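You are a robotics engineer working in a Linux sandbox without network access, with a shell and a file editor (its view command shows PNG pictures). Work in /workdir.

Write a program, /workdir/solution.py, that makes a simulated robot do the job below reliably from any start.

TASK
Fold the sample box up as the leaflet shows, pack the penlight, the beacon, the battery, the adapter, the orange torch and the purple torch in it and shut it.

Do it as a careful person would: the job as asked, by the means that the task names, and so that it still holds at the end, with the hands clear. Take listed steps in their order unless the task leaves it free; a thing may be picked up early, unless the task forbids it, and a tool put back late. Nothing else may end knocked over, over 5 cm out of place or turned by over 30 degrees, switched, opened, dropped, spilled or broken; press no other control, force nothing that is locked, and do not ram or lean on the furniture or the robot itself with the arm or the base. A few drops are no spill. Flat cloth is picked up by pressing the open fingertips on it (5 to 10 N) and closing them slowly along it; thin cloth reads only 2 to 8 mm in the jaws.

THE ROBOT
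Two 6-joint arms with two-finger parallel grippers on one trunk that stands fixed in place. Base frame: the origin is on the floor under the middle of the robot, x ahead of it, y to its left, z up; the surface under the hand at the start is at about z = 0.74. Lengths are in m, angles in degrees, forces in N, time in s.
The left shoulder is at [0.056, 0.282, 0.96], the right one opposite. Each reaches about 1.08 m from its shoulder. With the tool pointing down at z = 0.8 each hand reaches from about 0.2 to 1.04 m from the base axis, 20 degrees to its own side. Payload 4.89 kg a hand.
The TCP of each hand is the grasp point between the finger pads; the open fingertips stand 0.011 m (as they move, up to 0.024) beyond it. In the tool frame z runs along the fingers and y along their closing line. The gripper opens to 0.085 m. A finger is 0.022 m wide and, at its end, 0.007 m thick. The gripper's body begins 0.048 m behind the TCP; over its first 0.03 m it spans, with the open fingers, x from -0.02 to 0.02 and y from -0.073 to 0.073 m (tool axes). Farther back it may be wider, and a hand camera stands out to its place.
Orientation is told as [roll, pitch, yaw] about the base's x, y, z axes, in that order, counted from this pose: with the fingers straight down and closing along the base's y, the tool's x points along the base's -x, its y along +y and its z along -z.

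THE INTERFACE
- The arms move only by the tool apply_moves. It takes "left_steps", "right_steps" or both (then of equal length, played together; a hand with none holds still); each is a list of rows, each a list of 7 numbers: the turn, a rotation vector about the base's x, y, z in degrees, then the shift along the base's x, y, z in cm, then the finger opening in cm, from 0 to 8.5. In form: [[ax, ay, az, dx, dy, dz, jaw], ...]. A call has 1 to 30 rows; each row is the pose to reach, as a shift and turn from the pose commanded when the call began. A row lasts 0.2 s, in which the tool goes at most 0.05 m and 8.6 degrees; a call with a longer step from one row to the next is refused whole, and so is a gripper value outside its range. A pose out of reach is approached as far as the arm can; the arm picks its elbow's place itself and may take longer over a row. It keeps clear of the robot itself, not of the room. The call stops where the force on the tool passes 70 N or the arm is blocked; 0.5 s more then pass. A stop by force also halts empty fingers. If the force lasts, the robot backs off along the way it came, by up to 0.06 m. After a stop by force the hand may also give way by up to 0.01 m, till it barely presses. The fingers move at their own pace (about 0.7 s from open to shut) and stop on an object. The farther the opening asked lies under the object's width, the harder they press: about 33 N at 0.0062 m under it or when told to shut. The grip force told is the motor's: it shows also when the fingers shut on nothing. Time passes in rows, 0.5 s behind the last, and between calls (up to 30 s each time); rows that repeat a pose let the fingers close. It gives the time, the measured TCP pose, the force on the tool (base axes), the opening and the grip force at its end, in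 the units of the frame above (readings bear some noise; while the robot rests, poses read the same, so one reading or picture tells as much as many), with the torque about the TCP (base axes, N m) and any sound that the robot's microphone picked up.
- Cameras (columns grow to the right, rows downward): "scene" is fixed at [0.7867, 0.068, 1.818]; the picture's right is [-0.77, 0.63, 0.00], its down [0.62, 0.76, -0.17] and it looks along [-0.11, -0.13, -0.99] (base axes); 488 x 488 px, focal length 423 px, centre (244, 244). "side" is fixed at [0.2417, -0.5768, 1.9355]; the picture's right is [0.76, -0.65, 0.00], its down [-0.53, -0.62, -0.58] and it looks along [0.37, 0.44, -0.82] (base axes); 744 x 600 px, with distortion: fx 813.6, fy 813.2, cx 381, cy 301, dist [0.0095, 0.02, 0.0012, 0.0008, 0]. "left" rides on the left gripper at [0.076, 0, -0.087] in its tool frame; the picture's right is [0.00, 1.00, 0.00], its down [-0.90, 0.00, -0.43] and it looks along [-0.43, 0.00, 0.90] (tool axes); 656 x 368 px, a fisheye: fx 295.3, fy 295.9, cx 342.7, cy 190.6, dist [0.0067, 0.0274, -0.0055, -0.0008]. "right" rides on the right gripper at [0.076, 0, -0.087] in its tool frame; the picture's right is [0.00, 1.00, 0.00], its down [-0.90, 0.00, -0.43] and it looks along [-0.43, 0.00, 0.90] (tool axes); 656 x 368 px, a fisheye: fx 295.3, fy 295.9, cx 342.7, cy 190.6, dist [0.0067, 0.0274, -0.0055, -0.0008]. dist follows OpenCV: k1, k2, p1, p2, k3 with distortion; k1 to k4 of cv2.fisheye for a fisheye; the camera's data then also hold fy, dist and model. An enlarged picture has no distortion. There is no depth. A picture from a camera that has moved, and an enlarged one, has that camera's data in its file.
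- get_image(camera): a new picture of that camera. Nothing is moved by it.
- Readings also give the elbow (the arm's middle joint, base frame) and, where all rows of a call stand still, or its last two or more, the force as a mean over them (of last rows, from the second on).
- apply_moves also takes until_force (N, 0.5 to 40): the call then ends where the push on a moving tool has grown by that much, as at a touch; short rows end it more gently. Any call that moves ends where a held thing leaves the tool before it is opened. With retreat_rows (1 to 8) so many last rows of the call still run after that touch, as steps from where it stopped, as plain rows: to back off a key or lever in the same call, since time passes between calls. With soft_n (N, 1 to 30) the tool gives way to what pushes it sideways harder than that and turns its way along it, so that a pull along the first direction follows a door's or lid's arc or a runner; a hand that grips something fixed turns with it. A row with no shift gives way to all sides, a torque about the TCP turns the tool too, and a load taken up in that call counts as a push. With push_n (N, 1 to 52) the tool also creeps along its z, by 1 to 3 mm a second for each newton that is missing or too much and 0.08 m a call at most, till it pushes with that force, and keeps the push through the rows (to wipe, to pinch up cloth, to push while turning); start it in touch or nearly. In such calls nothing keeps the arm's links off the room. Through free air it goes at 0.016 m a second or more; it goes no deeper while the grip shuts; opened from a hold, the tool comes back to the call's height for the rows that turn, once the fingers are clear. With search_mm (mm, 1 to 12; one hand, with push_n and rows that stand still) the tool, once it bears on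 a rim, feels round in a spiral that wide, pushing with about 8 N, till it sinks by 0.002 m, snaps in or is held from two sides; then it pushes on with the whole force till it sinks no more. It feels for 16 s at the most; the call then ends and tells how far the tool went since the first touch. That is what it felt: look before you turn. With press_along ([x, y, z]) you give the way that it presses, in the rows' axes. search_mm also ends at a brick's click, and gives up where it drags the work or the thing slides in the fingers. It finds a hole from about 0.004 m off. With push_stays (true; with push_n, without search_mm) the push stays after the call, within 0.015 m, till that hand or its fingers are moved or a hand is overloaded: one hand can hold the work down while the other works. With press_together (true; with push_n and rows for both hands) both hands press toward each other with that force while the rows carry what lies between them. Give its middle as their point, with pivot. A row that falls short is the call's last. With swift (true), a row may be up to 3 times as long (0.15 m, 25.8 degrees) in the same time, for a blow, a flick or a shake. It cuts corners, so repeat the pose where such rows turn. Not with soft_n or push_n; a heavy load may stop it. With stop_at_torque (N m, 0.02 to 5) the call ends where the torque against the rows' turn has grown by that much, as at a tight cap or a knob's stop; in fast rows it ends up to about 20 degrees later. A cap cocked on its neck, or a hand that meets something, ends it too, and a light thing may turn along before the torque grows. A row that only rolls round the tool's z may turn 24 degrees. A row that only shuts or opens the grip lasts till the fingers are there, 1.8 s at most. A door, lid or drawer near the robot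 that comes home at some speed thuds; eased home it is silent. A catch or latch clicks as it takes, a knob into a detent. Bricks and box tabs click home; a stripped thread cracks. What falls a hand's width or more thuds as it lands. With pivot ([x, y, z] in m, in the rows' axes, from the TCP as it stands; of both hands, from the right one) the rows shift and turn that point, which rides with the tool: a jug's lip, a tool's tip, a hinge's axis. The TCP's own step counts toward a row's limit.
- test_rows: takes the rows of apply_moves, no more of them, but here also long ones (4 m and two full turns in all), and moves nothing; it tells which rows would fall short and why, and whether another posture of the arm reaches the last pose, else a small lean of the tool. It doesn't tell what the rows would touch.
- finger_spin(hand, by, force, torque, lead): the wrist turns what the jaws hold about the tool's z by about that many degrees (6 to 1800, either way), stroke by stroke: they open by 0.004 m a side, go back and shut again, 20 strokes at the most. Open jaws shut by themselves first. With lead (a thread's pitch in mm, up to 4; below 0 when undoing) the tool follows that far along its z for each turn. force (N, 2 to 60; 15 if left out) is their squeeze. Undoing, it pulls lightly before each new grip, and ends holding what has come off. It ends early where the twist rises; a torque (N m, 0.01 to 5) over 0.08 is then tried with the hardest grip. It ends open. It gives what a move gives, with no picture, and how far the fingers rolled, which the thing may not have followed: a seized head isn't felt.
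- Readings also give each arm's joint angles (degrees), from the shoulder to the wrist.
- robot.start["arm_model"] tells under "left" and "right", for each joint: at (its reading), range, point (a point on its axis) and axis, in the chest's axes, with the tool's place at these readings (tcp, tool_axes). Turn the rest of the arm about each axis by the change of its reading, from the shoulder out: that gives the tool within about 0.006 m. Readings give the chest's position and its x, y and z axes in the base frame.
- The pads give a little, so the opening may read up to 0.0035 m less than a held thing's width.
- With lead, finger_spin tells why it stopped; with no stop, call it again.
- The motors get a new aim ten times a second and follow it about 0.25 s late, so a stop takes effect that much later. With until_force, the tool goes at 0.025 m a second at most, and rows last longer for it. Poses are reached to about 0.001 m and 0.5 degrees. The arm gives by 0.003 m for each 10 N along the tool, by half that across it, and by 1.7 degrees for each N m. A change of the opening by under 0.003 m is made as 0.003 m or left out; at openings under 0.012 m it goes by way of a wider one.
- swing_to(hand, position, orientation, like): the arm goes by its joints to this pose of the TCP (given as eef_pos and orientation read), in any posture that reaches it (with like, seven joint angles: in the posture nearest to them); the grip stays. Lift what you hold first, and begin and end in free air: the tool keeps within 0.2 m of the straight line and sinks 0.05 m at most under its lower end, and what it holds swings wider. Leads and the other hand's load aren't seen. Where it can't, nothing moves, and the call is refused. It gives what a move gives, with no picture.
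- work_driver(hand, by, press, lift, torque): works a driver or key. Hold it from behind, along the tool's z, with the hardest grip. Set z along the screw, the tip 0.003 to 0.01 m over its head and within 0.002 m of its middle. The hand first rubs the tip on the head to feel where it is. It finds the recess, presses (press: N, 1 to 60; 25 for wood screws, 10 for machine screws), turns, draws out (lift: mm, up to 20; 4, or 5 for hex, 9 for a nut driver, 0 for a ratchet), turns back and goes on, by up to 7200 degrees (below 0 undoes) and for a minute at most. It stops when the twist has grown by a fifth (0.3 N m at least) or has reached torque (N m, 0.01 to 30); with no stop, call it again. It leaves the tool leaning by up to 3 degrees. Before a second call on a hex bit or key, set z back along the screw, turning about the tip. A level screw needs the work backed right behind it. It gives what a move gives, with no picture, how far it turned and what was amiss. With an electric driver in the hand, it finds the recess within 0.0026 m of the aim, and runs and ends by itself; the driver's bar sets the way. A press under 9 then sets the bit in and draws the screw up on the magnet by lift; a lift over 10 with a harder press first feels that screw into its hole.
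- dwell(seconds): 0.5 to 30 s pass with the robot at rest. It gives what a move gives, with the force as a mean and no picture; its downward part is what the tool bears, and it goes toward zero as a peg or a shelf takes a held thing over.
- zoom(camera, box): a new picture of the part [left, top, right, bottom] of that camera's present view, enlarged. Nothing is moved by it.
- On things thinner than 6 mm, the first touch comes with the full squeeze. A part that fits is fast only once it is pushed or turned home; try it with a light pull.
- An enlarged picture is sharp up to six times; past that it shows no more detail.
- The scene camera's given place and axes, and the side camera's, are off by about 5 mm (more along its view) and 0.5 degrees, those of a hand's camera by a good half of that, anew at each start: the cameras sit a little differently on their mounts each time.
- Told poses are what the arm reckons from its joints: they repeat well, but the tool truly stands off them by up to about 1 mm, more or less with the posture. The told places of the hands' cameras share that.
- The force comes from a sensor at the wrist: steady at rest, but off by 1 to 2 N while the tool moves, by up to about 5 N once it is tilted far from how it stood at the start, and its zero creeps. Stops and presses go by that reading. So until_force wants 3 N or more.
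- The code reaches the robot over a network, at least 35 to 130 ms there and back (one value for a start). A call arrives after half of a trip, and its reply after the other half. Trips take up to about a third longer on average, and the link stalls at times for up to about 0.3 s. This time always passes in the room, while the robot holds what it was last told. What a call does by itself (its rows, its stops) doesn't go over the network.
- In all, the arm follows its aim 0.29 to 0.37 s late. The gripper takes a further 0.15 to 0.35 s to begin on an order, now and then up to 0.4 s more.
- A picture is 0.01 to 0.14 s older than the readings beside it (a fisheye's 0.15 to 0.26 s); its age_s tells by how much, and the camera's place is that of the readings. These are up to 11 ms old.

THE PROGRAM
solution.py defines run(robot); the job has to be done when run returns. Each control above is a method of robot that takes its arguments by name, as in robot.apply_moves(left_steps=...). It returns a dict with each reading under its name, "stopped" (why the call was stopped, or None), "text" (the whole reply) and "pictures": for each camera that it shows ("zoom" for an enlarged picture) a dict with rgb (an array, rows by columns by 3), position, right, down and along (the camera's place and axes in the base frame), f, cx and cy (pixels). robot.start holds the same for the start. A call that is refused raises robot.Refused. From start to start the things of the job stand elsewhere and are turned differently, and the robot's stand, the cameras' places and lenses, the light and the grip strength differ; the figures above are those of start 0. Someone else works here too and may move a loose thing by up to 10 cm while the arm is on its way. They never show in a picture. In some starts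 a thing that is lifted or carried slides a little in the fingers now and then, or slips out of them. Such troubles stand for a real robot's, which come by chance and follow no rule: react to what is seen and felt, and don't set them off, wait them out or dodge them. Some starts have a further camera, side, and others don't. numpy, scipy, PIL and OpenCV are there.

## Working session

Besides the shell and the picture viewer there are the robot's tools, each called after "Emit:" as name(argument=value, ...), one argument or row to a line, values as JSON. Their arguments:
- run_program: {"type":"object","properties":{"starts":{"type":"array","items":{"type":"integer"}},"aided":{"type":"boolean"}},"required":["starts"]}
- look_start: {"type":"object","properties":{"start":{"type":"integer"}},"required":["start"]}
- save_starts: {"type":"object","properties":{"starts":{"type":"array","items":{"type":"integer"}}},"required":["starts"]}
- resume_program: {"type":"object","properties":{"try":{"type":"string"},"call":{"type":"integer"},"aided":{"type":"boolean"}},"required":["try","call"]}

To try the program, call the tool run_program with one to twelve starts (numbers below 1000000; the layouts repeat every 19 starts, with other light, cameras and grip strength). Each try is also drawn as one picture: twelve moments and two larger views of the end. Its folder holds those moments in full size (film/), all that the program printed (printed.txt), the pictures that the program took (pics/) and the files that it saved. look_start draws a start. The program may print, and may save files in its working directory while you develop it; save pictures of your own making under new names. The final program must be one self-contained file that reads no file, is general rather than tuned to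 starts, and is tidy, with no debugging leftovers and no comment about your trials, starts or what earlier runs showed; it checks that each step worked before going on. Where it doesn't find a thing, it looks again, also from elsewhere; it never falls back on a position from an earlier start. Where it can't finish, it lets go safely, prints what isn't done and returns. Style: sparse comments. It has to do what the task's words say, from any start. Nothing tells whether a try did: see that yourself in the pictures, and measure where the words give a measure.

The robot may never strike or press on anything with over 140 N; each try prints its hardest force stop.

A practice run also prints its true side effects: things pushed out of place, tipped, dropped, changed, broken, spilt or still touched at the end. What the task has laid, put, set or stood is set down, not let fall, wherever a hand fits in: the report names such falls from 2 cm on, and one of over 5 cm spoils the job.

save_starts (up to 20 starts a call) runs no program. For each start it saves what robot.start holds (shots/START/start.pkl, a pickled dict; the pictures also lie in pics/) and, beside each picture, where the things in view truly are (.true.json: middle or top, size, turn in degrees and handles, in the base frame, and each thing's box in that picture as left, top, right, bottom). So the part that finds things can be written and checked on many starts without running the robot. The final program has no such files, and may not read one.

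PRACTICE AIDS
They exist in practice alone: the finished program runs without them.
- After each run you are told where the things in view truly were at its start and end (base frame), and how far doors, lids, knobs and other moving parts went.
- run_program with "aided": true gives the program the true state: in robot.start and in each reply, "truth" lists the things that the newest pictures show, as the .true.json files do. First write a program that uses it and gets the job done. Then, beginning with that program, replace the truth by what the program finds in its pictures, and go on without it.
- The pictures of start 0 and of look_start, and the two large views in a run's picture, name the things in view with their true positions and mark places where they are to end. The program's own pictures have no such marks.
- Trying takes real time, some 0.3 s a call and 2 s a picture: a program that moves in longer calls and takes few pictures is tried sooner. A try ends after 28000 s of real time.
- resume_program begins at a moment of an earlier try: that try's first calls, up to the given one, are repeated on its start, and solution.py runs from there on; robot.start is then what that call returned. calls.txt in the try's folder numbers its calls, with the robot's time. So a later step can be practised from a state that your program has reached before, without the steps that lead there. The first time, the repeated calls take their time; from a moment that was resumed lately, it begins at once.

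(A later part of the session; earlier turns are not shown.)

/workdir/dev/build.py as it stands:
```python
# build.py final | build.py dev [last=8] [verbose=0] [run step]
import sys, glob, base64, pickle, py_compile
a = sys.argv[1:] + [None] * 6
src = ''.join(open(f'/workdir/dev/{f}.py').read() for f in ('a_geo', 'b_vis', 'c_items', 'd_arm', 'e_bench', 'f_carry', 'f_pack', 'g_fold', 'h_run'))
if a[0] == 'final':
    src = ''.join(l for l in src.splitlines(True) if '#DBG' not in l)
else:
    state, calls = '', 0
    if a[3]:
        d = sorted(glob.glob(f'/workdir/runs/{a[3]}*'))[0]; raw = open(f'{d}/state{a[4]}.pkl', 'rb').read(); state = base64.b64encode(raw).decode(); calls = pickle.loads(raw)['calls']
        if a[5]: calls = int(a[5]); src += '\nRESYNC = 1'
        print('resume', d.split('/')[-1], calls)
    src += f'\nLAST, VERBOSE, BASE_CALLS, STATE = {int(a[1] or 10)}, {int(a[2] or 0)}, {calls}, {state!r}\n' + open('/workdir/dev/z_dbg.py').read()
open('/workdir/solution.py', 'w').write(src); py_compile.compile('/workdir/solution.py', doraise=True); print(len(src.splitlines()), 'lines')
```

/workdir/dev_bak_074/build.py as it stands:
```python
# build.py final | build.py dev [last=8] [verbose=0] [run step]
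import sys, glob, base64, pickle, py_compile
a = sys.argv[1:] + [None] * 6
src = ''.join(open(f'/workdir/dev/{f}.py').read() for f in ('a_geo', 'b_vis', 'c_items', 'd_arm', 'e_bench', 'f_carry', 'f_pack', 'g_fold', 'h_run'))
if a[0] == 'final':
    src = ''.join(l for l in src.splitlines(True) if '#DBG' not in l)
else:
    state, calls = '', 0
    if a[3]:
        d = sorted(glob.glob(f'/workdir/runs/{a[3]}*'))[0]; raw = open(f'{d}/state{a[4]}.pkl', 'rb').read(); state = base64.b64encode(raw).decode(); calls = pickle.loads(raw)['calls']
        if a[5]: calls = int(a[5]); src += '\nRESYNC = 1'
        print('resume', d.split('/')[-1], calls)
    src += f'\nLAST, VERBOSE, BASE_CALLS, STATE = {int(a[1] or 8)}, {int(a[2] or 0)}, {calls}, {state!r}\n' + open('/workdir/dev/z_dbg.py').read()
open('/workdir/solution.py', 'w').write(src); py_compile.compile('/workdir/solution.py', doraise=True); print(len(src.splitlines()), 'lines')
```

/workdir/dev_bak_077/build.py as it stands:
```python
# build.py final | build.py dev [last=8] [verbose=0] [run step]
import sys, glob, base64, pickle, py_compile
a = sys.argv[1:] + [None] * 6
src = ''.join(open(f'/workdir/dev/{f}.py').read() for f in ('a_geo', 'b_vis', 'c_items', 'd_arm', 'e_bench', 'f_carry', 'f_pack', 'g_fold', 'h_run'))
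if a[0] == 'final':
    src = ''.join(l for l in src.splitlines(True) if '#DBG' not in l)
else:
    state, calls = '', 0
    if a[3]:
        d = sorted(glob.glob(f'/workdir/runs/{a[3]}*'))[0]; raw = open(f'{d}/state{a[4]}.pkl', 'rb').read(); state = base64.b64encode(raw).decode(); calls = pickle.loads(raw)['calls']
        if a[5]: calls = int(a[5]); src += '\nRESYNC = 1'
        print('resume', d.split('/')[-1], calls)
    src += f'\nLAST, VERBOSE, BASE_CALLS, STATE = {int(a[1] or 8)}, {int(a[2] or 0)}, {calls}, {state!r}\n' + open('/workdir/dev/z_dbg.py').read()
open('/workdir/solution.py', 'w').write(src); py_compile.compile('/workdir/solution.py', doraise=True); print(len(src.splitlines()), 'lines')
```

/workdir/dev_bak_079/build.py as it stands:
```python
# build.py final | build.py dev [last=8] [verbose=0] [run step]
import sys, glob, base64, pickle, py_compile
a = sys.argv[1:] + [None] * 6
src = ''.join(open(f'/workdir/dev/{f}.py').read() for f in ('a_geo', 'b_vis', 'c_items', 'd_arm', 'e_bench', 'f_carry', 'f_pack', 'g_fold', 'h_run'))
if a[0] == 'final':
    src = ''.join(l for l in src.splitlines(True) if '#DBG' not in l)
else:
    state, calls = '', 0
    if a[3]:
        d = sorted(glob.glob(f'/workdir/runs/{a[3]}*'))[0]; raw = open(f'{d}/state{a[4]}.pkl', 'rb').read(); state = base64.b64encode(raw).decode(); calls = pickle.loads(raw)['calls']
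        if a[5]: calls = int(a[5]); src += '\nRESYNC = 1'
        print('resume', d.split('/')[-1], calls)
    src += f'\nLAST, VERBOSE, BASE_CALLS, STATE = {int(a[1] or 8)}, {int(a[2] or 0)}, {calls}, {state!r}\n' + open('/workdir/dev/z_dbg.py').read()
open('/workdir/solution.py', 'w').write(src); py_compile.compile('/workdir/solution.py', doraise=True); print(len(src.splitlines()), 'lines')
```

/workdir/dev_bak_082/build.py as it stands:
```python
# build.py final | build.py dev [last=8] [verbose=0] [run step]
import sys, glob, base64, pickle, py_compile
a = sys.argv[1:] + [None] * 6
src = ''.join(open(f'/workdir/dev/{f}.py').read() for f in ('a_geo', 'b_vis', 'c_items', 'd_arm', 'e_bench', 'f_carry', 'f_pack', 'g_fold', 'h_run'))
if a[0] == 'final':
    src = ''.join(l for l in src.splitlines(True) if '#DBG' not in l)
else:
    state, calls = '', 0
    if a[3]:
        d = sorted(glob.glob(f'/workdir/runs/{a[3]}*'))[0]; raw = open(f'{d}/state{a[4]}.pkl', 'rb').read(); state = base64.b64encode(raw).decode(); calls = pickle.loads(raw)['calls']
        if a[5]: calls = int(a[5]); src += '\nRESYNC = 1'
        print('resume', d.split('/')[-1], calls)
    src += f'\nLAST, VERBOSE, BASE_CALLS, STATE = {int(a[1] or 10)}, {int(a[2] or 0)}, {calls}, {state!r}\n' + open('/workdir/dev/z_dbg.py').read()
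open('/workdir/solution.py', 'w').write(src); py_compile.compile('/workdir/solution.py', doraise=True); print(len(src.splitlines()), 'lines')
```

```bash
cd /workdir/dev; python3 build.py final; wc /workdir/solution.py; sed -n 1,520p /workdir/solution.py
```

```text
1611 lines
 1611  9017 75051 /workdir/solution.py
"""Fold the sample box as its leaflet shows, pack the six samples and shut it."""
from collections import Counter, namedtuple

import cv2
import numpy as np
from scipy.ndimage import maximum_filter1d
from scipy.sparse.csgraph import shortest_path
from scipy.spatial.distance import cdist
from scipy.spatial.transform import Rotation

HANDS = ('left', 'right')
TABLE = 0.74
CARD = 0.003
UP = np.array([0.0, 0.0, 1.0])
FINGERS_DOWN = np.diag([-1.0, 1.0, -1.0])

# Box frame: origin under the middle of the base, y towards the lid, x away from the robot.
SIDE_X, EAR_Y, WALL_Y, WALL = 0.0865, 0.088, 0.0916, 0.049
LID_Y, LID, WING_X, FLAP = 0.1405, 0.173, 0.082, 0.040
FLAP_Y, FRONT_EDGE, RIM = LID_Y + LID, -0.1925, 0.052


class Failed(Exception):
    pass


def vec(*values):
    return np.array(values, float)


def cos_sin(degrees):
    return np.cos(np.radians(degrees)), np.sin(np.radians(degrees))


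def turn(axis, degrees):
    return Rotation.from_rotvec(vec(*axis) * np.radians(degrees)).as_matrix()


def make_panels():
    """name -> (parent or None for the table, a point of its crease, the way out from it, outline), lying flat."""
    def both(*half):
        return list(half) + [(-x, y) for x, y in half[::-1]]

    panels = {
        'base': (None, (0, WALL_Y), (0, -1), both((SIDE_X, -WALL_Y), (SIDE_X, WALL_Y))),
        'front': ('base', (0, -WALL_Y), (0, -1), both((0.087, -WALL_Y), (0.087, -0.1406))),
        'top': ('front', (0, -0.1406), (0, -1), both((0.083, -0.1406), (0.083, -0.1475))),
        'inner': ('top', (0, -0.1475), (0, -1), both(
            (0.083, -0.1475), (0.080, FRONT_EDGE), (0.065, FRONT_EDGE), (0.064, -0.196),
            (0.030, -0.196), (0.029, FRONT_EDGE))),
        'back': (None, (0, WALL_Y), (0, 1), both((0.0855, WALL_Y), (0.0855, LID_Y))),
        'lid': ('back', (0, LID_Y), (0, 1), both((WING_X, LID_Y), (WING_X, FLAP_Y))),
        'flap': ('lid', (0, FLAP_Y), (0, 1), both((0.076, FLAP_Y), (0.065, FLAP_Y + FLAP))),
    }
    for s, where in ((-1, 'near '), (1, 'far ')):
        def mirrored(*outline):
            return [(s * x, y) for x, y in outline]

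        edge = SIDE_X + WALL
        panels[where + 'side'] = ('base', (s * SIDE_X, 0), (s, 0), mirrored(
            (SIDE_X, -EAR_Y), (edge, -EAR_Y), (edge, EAR_Y), (SIDE_X, EAR_Y)))
        for way, name, end in ((-1, 'front ear', 0.1465), (1, 'back ear', 0.143)):
            panels[where + name] = (where + 'side', (0, way * EAR_Y), (0, way), mirrored(
                (0.0885, way * EAR_Y), (0.134, way * EAR_Y), (0.134, way * (end - 0.02)),
                (0.124, way * end), (0.0885, way * end)))
        panels[where + 'wing'] = ('lid', (s * WING_X, 0), (s, 0), mirrored(
            (WING_X, 0.1465), (0.0907, 0.148), (0.099, 0.1535), (0.107, 0.1625), (0.114, 0.1745),
            (0.122, 0.1925), (0.122, 0.292), (WING_X, 0.306)))
    return panels


PANELS = make_panels()


def placements(folds):
    """name -> (rotation, shift) that take a panel from its flat place to its folded one."""
    placed = {}
    for name, (parent, crease, out, _) in PANELS.items():
        pivot, bend = vec(*crease, CARD / 2), turn((out[1], -out[0], 0), folds[name])
        rotation, shift = placed[parent] if parent else (np.eye(3), 0)
        placed[name] = rotation @ bend, shift + rotation @ (pivot - bend @ pivot)
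    return placed


def outline_samples():
    """Points round both faces of each panel, with the outline's direction at each."""
    names, points, tangents, faces = [], [], [], []
    for name, (*_, outline) in PANELS.items():
        for z in (0, CARD):
            corners = np.array([(x, y, z) for x, y in outline])
            first = len(points)
            for a, b in zip(corners, np.roll(corners, -1, 0)):
                count = int(np.linalg.norm(b - a) / 0.004) + 1
                points += [a + (b - a) * k / count for k in range(count)]
                tangents += [(b - a) / np.linalg.norm(b - a)] * count
            names += [name] * (len(points) - first)
            faces.append(slice(first, len(points)))
    return np.array(names), np.array(points), np.array(tangents), faces


OWNER, OUTLINE, TANGENT, FACES = outline_samples()
MEMBERS = {name: np.flatnonzero(OWNER == name) for name in PANELS}


class Frame:
    """Axes on the table; x points away from the robot, whichever way y does."""

    def __init__(self, x, y, yaw):
        c, s = cos_sin(yaw)
        self.pose, self.origin, self.handed = vec(x, y, yaw), vec(x, y, TABLE), 1 if c > 0 else -1
        self.axes = np.array([(c * self.handed, s * self.handed, 0), (-s, c, 0), UP]).T

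    def world(self, point):
        return self.origin + np.asarray(point, float) @ self.axes.T

    def local(self, point):
        return (np.asarray(point, float) - self.origin) @ self.axes


class Box(Frame):
    """Where the box lies and how far each crease is folded."""

    def __init__(self, x, y, yaw, folds):
        super().__init__(x, y, yaw)
        self.folds = {**dict.fromkeys(PANELS, 0), **folds}

    def tool(self, yaw=0, lean_y=0):
        """Fingers down, closing along y at yaw 0, the gripper's body leaning towards +y."""
        rotation = turn((1, 0, 0), -lean_y) @ turn(UP, yaw)
        return self.axes @ rotation @ FINGERS_DOWN @ np.diag([1, self.handed, 1])

    def folded(self, flat=OUTLINE):
        points = np.empty_like(flat)
        for name, (rotation, shift) in placements(self.folds).items():
            points[MEMBERS[name]] = flat[MEMBERS[name]] @ rotation.T + shift
        return self.world(points)

    def polygons(self):
        points = self.folded()
        return [points[face] for face in FACES]

    def surface(self):
        """Points spread over all panels."""
        points = self.folded()
        rings = [points[index].mean(0) * (1 - scale) + points[index] * scale
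                 for index in MEMBERS.values() for scale in (1, 0.6, 0.2)]
        return np.vstack(rings)[::5]

    def with_folds(self, changes):
        return Box(*self.pose, {**self.folds, **changes})

    def rocked(self):
        """The change of folds as the box rocks from its base onto its lid, or back."""
        return {'base': self.folds['back'], 'back': self.folds['base']}

    def shifted(self, by):
        return Box(*(self.pose + (*by, 0)), self.folds)


class Leaflet(Frame):
    """The leaflet leans back from its foot, whose middle is the origin."""
    HALF, SLOPE, HEIGHT = 0.21, 2.0, 0.27

    def surface(self):
        z, y = np.meshgrid(np.linspace(0, self.HEIGHT, 10), np.linspace(-self.HALF, self.HALF, 22))
        return self.world(np.c_[z.ravel() / self.SLOPE, y.ravel(), z.ravel()])


MAP_CORNER, MAP_SHAPE, MAP_CELL = vec(0.3, -0.8), (225, 375), 0.004


def to_cells(points):
    """Cells of the table's map, as an index."""
    cells = np.round((np.asarray(points)[..., :2] - MAP_CORNER) / MAP_CELL).astype(np.int32)
    return tuple(np.clip(cells, 0, np.subtract(MAP_SHAPE, 1)).T)


def cover(polygons):
    covered = np.zeros(MAP_SHAPE, np.uint8)
    for polygon in polygons:
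        cv2.fillPoly(covered, [np.c_[to_cells(polygon)[::-1]]], 1)
    return covered > 0


# Colours are log ratios less those of the table: warm is red over blue, green is green over both.
CARD_WARM, WHITE = 0.54, (0.16, 0, 0.3)


class Camera:
    """What is learnt of a hand camera: the table's colour in it and how it sits on its mount."""

    def __init__(self):
        self.table, self.mount = None, np.zeros(6)


class View:
    def __init__(self, picture, camera):
        self.data, self.camera = picture, camera
        self.axes = np.array([picture['right'], picture['down'], picture['along']], float)
        self.position = np.array(picture['position'], float)
        log = np.log(cv2.GaussianBlur(picture['rgb'].astype(np.float32), (0, 0), 0.8) + 4)
        red, green, blue = cv2.split(log)
        self.colour = np.dstack([red - blue, green - (red + blue) / 2, (red + green + blue) / 3])
        self.size = self.colour.shape[:2]
        if camera.table is None:
            camera.table = self.table_colour()
        self.colour -= camera.table
        self.colour[picture['rgb'].min(-1) > 235] = WHITE
        warm, green, light = cv2.split(self.colour)
        neutral = (abs(green) < 0.09) & (light > -1.0)
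        self.card = neutral & (warm > CARD_WARM * 0.6) & (warm < CARD_WARM * 1.5)
        self.table = neutral & (abs(warm) < 0.085)
        self.beyond = neutral & (warm < CARD_WARM * 0.55)

    def table_colour(self):
        """The bluest colour that covers much of the work area."""
        grid = np.mgrid[0.5:1:0.005, -0.5:0.4:0.005].reshape(2, -1).T
        seen = self.sample(self.colour, self.project(np.c_[grid, np.full(len(grid), TABLE)]))
        seen = seen[seen[:, 2] > np.log(60)]
        counts, edges = np.histogram(seen[:, 0], np.arange(-1, 1, 0.04))
        warm = edges[np.argmax(counts > 0.3 * counts.max())] + 0.03
        return np.median(seen[abs(seen[:, 0] - warm) < 0.07], 0)

    def project(self, points, mount=None):
        mount = self.camera.mount if mount is None else mount
        ray = ((points - self.position) @ self.axes.T - mount[:3]) @ Rotation.from_rotvec(mount[3:]).as_matrix()
        radius = np.hypot(ray[..., 0], ray[..., 1]) + 1e-9
        angle = np.minimum(np.arctan2(radius, ray[..., 2]), 1.5)
        scale = angle * np.polyval([*self.data['dist'][::-1], 1], angle ** 2) / radius
        return np.stack([self.data['cx'] + self.data['f'] * scale * ray[..., 0],
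                         self.data['cy'] + self.data['fy'] * scale * ray[..., 1]], -1)

    @staticmethod
    def sample(image, pixels):
        """The image's values at these pixels, 0 outside it."""
        flat = pixels.reshape(-1, 2).astype(np.float32)
        padded = np.resize(flat, (len(flat) // 1000 + 1, 1000, 2))
        values = cv2.remap(image.astype(np.float32), padded, None, cv2.INTER_LINEAR)
        return values.reshape(-1, *image.shape[2:])[:len(flat)].reshape(*pixels.shape[:-1], *image.shape[2:])

    def plan(self, image, corner, shape, cell, height):
        """The image as seen from straight above on a level plane; rows run along x."""
        cells = np.moveaxis(np.indices(shape), 0, -1) * cell + corner
        return self.sample(image, self.project(np.dstack([cells, np.full(shape, TABLE + height)])))

    def silhouette(self, box, zoom=1):
        pixels = (self.project(box.folded()) + 0.5) * zoom - 0.5
        fixed = np.round(pixels * 8).astype(np.int32)
        mask = np.zeros(np.multiply(self.size, zoom), np.uint8)
        for under, over in zip(FACES[::2], FACES[1::2]):
            a, b = fixed[under], fixed[over]
            for shape in (a, b, *np.stack([a, b, np.roll(b, -1, 0), np.roll(a, -1, 0)], 1)):
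                cv2.fillPoly(mask, [shape], 1, shift=3)
        return mask

    def mismatch(self, box):
        inside = self.silhouette(box) > 0
        return (inside & self.beyond).sum() + (~inside & self.card).sum()

    def edges(self, box, reach):
        """Pair the box's silhouette with the card's edge against the table, up to reach pixels off."""
        pixels = self.project(box.folded())
        along = self.project(box.folded(OUTLINE + TANGENT * 0.001)) - pixels
        normal = along[:, ::-1] * (1, -1) / (np.linalg.norm(along, axis=1, keepdims=True) + 1e-9)
        mask = self.silhouette(box, 3)

        def covered(offset):
            return self.sample(mask, (pixels + normal * offset + 0.5) * 3 - 0.5) > 0.5

        normal *= np.where(covered(0.7), -1, 1)[:, None]
        index = np.flatnonzero(~covered(0.7) & ~covered(5) & covered(-0.7) & covered(-5))
        steps = np.arange(-reach - 4, reach + 4.1, 0.5)
        probes = pixels[index, None] + normal[index, None] * steps[:, None]
        card, table = self.sample(self.card, probes), self.sample(self.table, probes)
        warm = self.sample(self.colour[..., 0], probes) - CARD_WARM / 2
        here, after = warm[:, 8:-8], warm[:, 9:-7]
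        crossing = (here > 0) & (after <= 0) & (card[:, :-16] > 0.5) & (table[:, 16:] > 0.5)
        offsets = np.where(crossing, steps[8:-8] + 0.5 * here / np.maximum(here - after, 1e-6), np.inf)
        offset = offsets[np.arange(len(index)), np.argmin(abs(offsets), 1)]
        found = np.isfinite(offset)
        contradicted = ~found & ((table[:, 0] > 0.5) | (card[:, -1] > 0.5))
        kept = index[found]
        return kept, normal[kept], pixels[kept] + normal[kept] * offset[found, None], contradicted.sum()


def best_cover(evidence, polygons, yaws):
    """The place and turn at which the polygons best cover the evidence on a map, and end where it does."""
    middle = MAP_CORNER + 100 * MAP_CELL

    def best_at(yaw):
        inside = cover(polygon[:, :2] @ turn(UP, -yaw)[:2, :2] + middle for polygon in polygons)[:201, :201]
        pattern = 2.0 * inside - cv2.dilate(inside.astype(np.uint8), np.ones((11, 11)))
        scores = cv2.filter2D(evidence.astype(np.float32), -1, pattern, borderType=cv2.BORDER_CONSTANT)
        return scores.max(), *MAP_CORNER + MAP_CELL * vec(*np.unravel_index(scores.argmax(), MAP_SHAPE)), yaw

    return max(map(best_at, yaws))[1:]


def search_box(views, folds, yaws):
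    evidence = sum(view.plan(view.card * 1.0 - view.table, MAP_CORNER, MAP_SHAPE, MAP_CELL, 0.01) for view in views)
    return Box(*best_cover(np.clip(evidence, -1, 1), Box(0, 0, 0, folds).polygons(), yaws), folds)


def search_leaflet(bare, box):
    """The leaflet's foot, where it hides the table beyond the blank."""
    evidence = np.where(bare | cover(box.polygons()), -1, 1)
    evidence[:to_cells(box.origin)[0]] = -1
    foot = np.array([(0, -1), (0, 1), (0.3, 1), (0.3, -1)]) * Leaflet.HALF
    return Leaflet(*best_cover(evidence, [foot], range(-30, 31, 2)))


def fit_box(views, box, loose=(), calibrate=False, slack=0.03):
    """Refine the box's pose, its loose creases and, if asked, the cameras' mounts; None if it won't fit."""
    cameras = list(dict.fromkeys(view.camera for view in views)) if calibrate else []
    prior = np.r_[box.pose, [box.folds[name] for name in loose], np.zeros(6 * len(cameras))]
    spread = np.r_[slack, slack, 8, [10] * len(loose), ([0.003] * 3 + [0.005] * 3) * len(cameras)]

    def unpack(state):
        values = prior + state * spread
        mounts = dict(zip(cameras, values[3 + len(loose):].reshape(-1, 6)))
        return Box(*values[:3], {**box.folds, **dict(zip(loose, values[3:]))}), mounts

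    def misfit(state):
        guess, mounts = unpack(state)
        points = guess.folded()
        return np.concatenate([((view.project(points[index], mounts.get(view.camera)) - edge) * normal).sum(1)
                               for view, (index, normal, edge, _) in zip(views, pairs)])

    state, fitted, unit = np.zeros(len(prior)), box, np.eye(len(prior))
    for reach in (24, 12, 6, 3):
        pairs = [view.edges(fitted, reach) for view in views]
        slopes = np.array([misfit(state + step * 0.01) - misfit(state - step * 0.01) for step in unit]).T * 50
        for _ in range(4):
            residual = misfit(state)
            weights = 0.25 / (1 + (residual * 4 / reach) ** 2)
            knowledge = slopes.T * weights @ slopes + unit
            state = state - np.linalg.solve(knowledge, slopes.T * weights @ residual + state)
        fitted, mounts = unpack(state)
        for camera, mount in mounts.items():
            camera.mount = mount
    matched, contradicted = sum(len(pair[0]) for pair in pairs), sum(pair[3] for pair in pairs)
    own = 3 + len(loose)
    error = np.sqrt(np.diag(np.linalg.inv(knowledge[:own, :own])))[:3] * spread[:3]
    sure = matched > 5 * contradicted and max(error[:2]) < 0.0015 and error[2] < 0.8
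    return fitted if sure else None


# patch: length and width of the coloured part; width: in the jaws; slot: x, y and tool yaw in the box
Kind = namedtuple('Kind', 'patch height width slot')
KINDS = {
    'penlight': Kind((0.115, 0.019), 0.018, 0.019, (0.0, 0.064, 0)),
    'beacon': Kind((0.042, 0.042), 0.026, 0.044, (0.010, -0.053, 90)),
    'battery': Kind((0.046, 0.026), 0.017, 0.026, (0.047, -0.016, 0)),
    'adapter': Kind((0.044, 0.034), 0.022, 0.034, (-0.034, -0.020, 0)),
    'orange torch': Kind((0.063, 0.032), 0.026, 0.025, (-0.037, 0.025, 0)),
    'purple torch': Kind((0.063, 0.032), 0.026, 0.025, (0.037, 0.025, 0)),
}
TORCH_HEAD, CLEAR_SIGHT = 0.02, 0.005
# axis points to the narrower end; doubt is how far the patch's size is off, slant allowed for
Sighting = namedtuple('Sighting', 'centre axis slant doubt')


def disc(cells):
    return cv2.getStructuringElement(cv2.MORPH_ELLIPSE, (2 * cells + 1, 2 * cells + 1))


def item_masks(colour):
    warm, green, light = cv2.split(colour)
    masks = {
        'penlight': (warm < -0.45) & (abs(green) < 0.14) & (light < 0.15),
        'beacon': (warm > 0.6) & (green < -0.22),
        'orange torch': (warm > 0.95) & (green > -0.12) & (green < 0.2),
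        'purple torch': (abs(warm + 0.1) < 0.3) & (green < -0.19),
        'battery': (abs(warm) < 0.35) & (green > 0.15),
        'adapter': (abs(warm - WHITE[0]) < 0.09) & (abs(green) < 0.07) & (light > 0.1),
    }
    masks = {name: (mask & (light > -1.5)).astype(np.uint8) for name, mask in masks.items()}
    white = cv2.morphologyEx(masks['adapter'], cv2.MORPH_OPEN, disc(1))
    levers = cv2.dilate(masks['orange torch'] | masks['purple torch'], disc(5))
    label = cv2.morphologyEx(masks['battery'] & (1 - levers), cv2.MORPH_CLOSE, disc(4))
    label = cv2.morphologyEx(label, cv2.MORPH_OPEN, disc(3))
    _, parts = cv2.connectedComponents(white)
    cap = np.isin(parts, parts[cv2.dilate(label, disc(2)) & white > 0]) & cv2.dilate(label, disc(9))
    masks['battery'], masks['adapter'] = label | cap, white & (1 - cap)
    return masks


def measure_patch(kind, cells, eye, height):
    """A patch of colour, given as places on a level plane at that height, taken for an item."""
    drop = eye[2] - TABLE - height
    cells = cells + (eye[:2] - cells) * (kind.height / 2 - height) / drop
    centre, size, angle = cv2.minAreaRect(cells.astype(np.float32) * 1000)
    centre, size = np.divide(centre, 1000), np.divide(size, 1000) + 0.001
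    axis = vec(*cos_sin(angle + 90 * (size[1] > size[0])))
    if (cells.mean(0) - centre) @ axis > 0:
        axis = -axis
    slant = np.linalg.norm(centre - eye[:2]) / drop
    excess = np.sort(size)[::-1] - kind.patch
    doubt = max(-excess.min(), excess.max() - kind.height * slant, 0)
    return Sighting(centre, axis, slant, doubt)


def sight_items(view, box):
    """name -> the patches that have the item's colour and about its size, and lie on the table or the box."""
    cell, height = 0.0015, 0.013
    reach = min(0.5, 1.3 * (view.position[2] - TABLE))
    corner, shape = view.position[:2] - reach, (int(2 * reach / cell),) * 2
    colour = view.plan(view.colour + (0, 0, 9), corner, shape, cell, height) - np.float32((0, 0, 9))
    ground = view.plan(view.table | view.card & (view.silhouette(box) > 0), corner, shape, cell, height)
    unseen = cv2.dilate((colour[..., 2] < -8).astype(np.uint8), disc(2))
    found = {name: [] for name in KINDS}
    for name, mask in item_masks(colour).items():
        mask = cv2.morphologyEx(cv2.morphologyEx(mask, cv2.MORPH_CLOSE, disc(3)), cv2.MORPH_OPEN, disc(2))
        for contour in cv2.findContours(mask, cv2.RETR_EXTERNAL, cv2.CHAIN_APPROX_NONE)[0]:
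            if len(contour) < 30:
                continue
            patch = cv2.fillPoly(np.zeros_like(mask), [contour], 1)
            sighting = measure_patch(KINDS[name], np.argwhere(patch) * cell + corner, view.position, height)
            if sighting.doubt < 0.014 and sighting.slant < 1.2 and not (unseen & patch).any():
                rim = cv2.dilate(patch, disc(9)) > cv2.dilate(patch, disc(5))
                if ground[rim].mean() > 0.55:
                    found[name].append(sighting)
    return found


def spine(name, sighting):
    """Points along the item's middle line; the item lies within half its width of them."""
    length = KINDS[name].patch[0] + 0.03 * (name == 'adapter') - KINDS[name].patch[1]
    return sighting.centre + np.linspace(-0.5, 0.5, 9)[:, None] * length * sighting.axis


Pose = namedtuple('Pose', 'position rotation jaw')
PAD = 0.011


def finger_reach(jaw):
    """How far the fingertips stand beyond the TCP."""
    return 0.0102 + 0.013 * np.sqrt(max(0, 1 - (jaw / 0.085) ** 2))


def tip_pose(point, rotation, jaw=0):
    return Pose(point - rotation[:, 2] * finger_reach(jaw), rotation, jaw)


def raised(pose, by):
    return pose._replace(position=pose.position + UP * by)


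def backed_off(pose, by):
    return pose._replace(position=pose.position - pose.rotation[:, 2] * by)


def attitude(pose):
    return Rotation.from_matrix(pose.rotation @ FINGERS_DOWN).as_rotvec()


def turn_between(a, b):
    return np.degrees(np.linalg.norm(attitude(b) - attitude(a)))


def blend(a, b, share):
    """Turns go by way of the fingers-down pose, which keeps the wrist off its limits."""
    rotation = Rotation.from_rotvec(attitude(a) * (1 - share) + attitude(b) * share).as_matrix()
    return Pose(a.position * (1 - share) + b.position * share, rotation @ FINGERS_DOWN, b.jaw)


def hand_points(pose, load):
    """Points on the underside of the fingers, what they hold, the knuckles, the body and the camera."""
    half, reach = pose.jaw / 2, finger_reach(pose.jaw)
    levels = ((0, max(PAD, load), half + 0.007, reach), (0, 0.018, half + 0.028, -0.02),
              (0, 0.04, 0.055, -0.06), (0.076, 0.02, 0.02, -0.07))
    points = [(x + a * dx, b * dy, z) for x, dx, dy, z in levels
              for a in (-1, -0.5, 0, 0.5, 1) for b in (-1, 0, 1)]
    return pose.position + np.array(points) @ pose.rotation.T


def overlap(pose, obstacles, margin, load=0):
    """How far the hand has to rise to be above the obstacle points that come within margin of it."""
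    hand = hand_points(pose, load)
    near = cdist(hand[:, :2], obstacles[:, :2]) < margin
    return np.where(near, obstacles[:, 2] - hand[:, 2:], -1).max()


class Arm:
    def __init__(self, robot, side):
        self.robot, self.side, self.camera = robot, side, Camera()
        self.clicks, self.load, self.pin_force = 0, None, 0
        self.outward = 1 if side == 'left' else -1
        self.shoulder = vec(0.06, 0.42 * self.outward, 0.96)
        self.read(robot.start)
        self.aim = Pose(self.position, self.rotation, min(self.opening, 0.085))

    def read(self, reply):
        self.position, self.force = vec(*reply[self.side + '_eef_pos']), vec(*reply[self.side + '_contact_force'])
        self.rotation = Rotation.from_euler('xyz', reply[self.side + '_orientation'], True).as_matrix() @ FINGERS_DOWN
        self.opening = reply[self.side + '_opening']
        self.tip = self.position + self.rotation[:, 2] * finger_reach(self.opening)
        self.clicks += reply.get('text', '').partition('heard')[2].partition('\n')[0].count('click')

    def spare_reach(self, pose):
        along = pose.rotation[:, 2]
        wrist = pose.position - 0.242 * along - self.shoulder
        bearing = np.arctan2(wrist[1], wrist[0]) + self.outward * np.arcsin(0.133 / np.hypot(*wrist[:2]))
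        ahead = vec(np.cos(bearing), np.sin(bearing), 0)
        link = np.cross(np.cross(ahead, UP), along)
        wrist -= 0.1 * link / np.linalg.norm(link) * np.sign(link @ ahead)
        return 0.817 - np.hypot(wrist @ ahead, wrist[2])

    def reachable(self, pose):
        """The pose, leant towards the shoulder if it is out of reach otherwise."""
        axis = np.cross(pose.position - self.shoulder, UP)
        for degrees in range(0, 47, 2):
            leant = pose._replace(rotation=turn(axis / np.linalg.norm(axis), degrees) @ pose.rotation)
            if self.spare_reach(leant) > 0.005:
                break
        return leant

    def sync(self, loaded=False):
        """Take the measured pose for the commanded one, less what the arm gives under its load."""
        along = self.rotation[:, 2]
```

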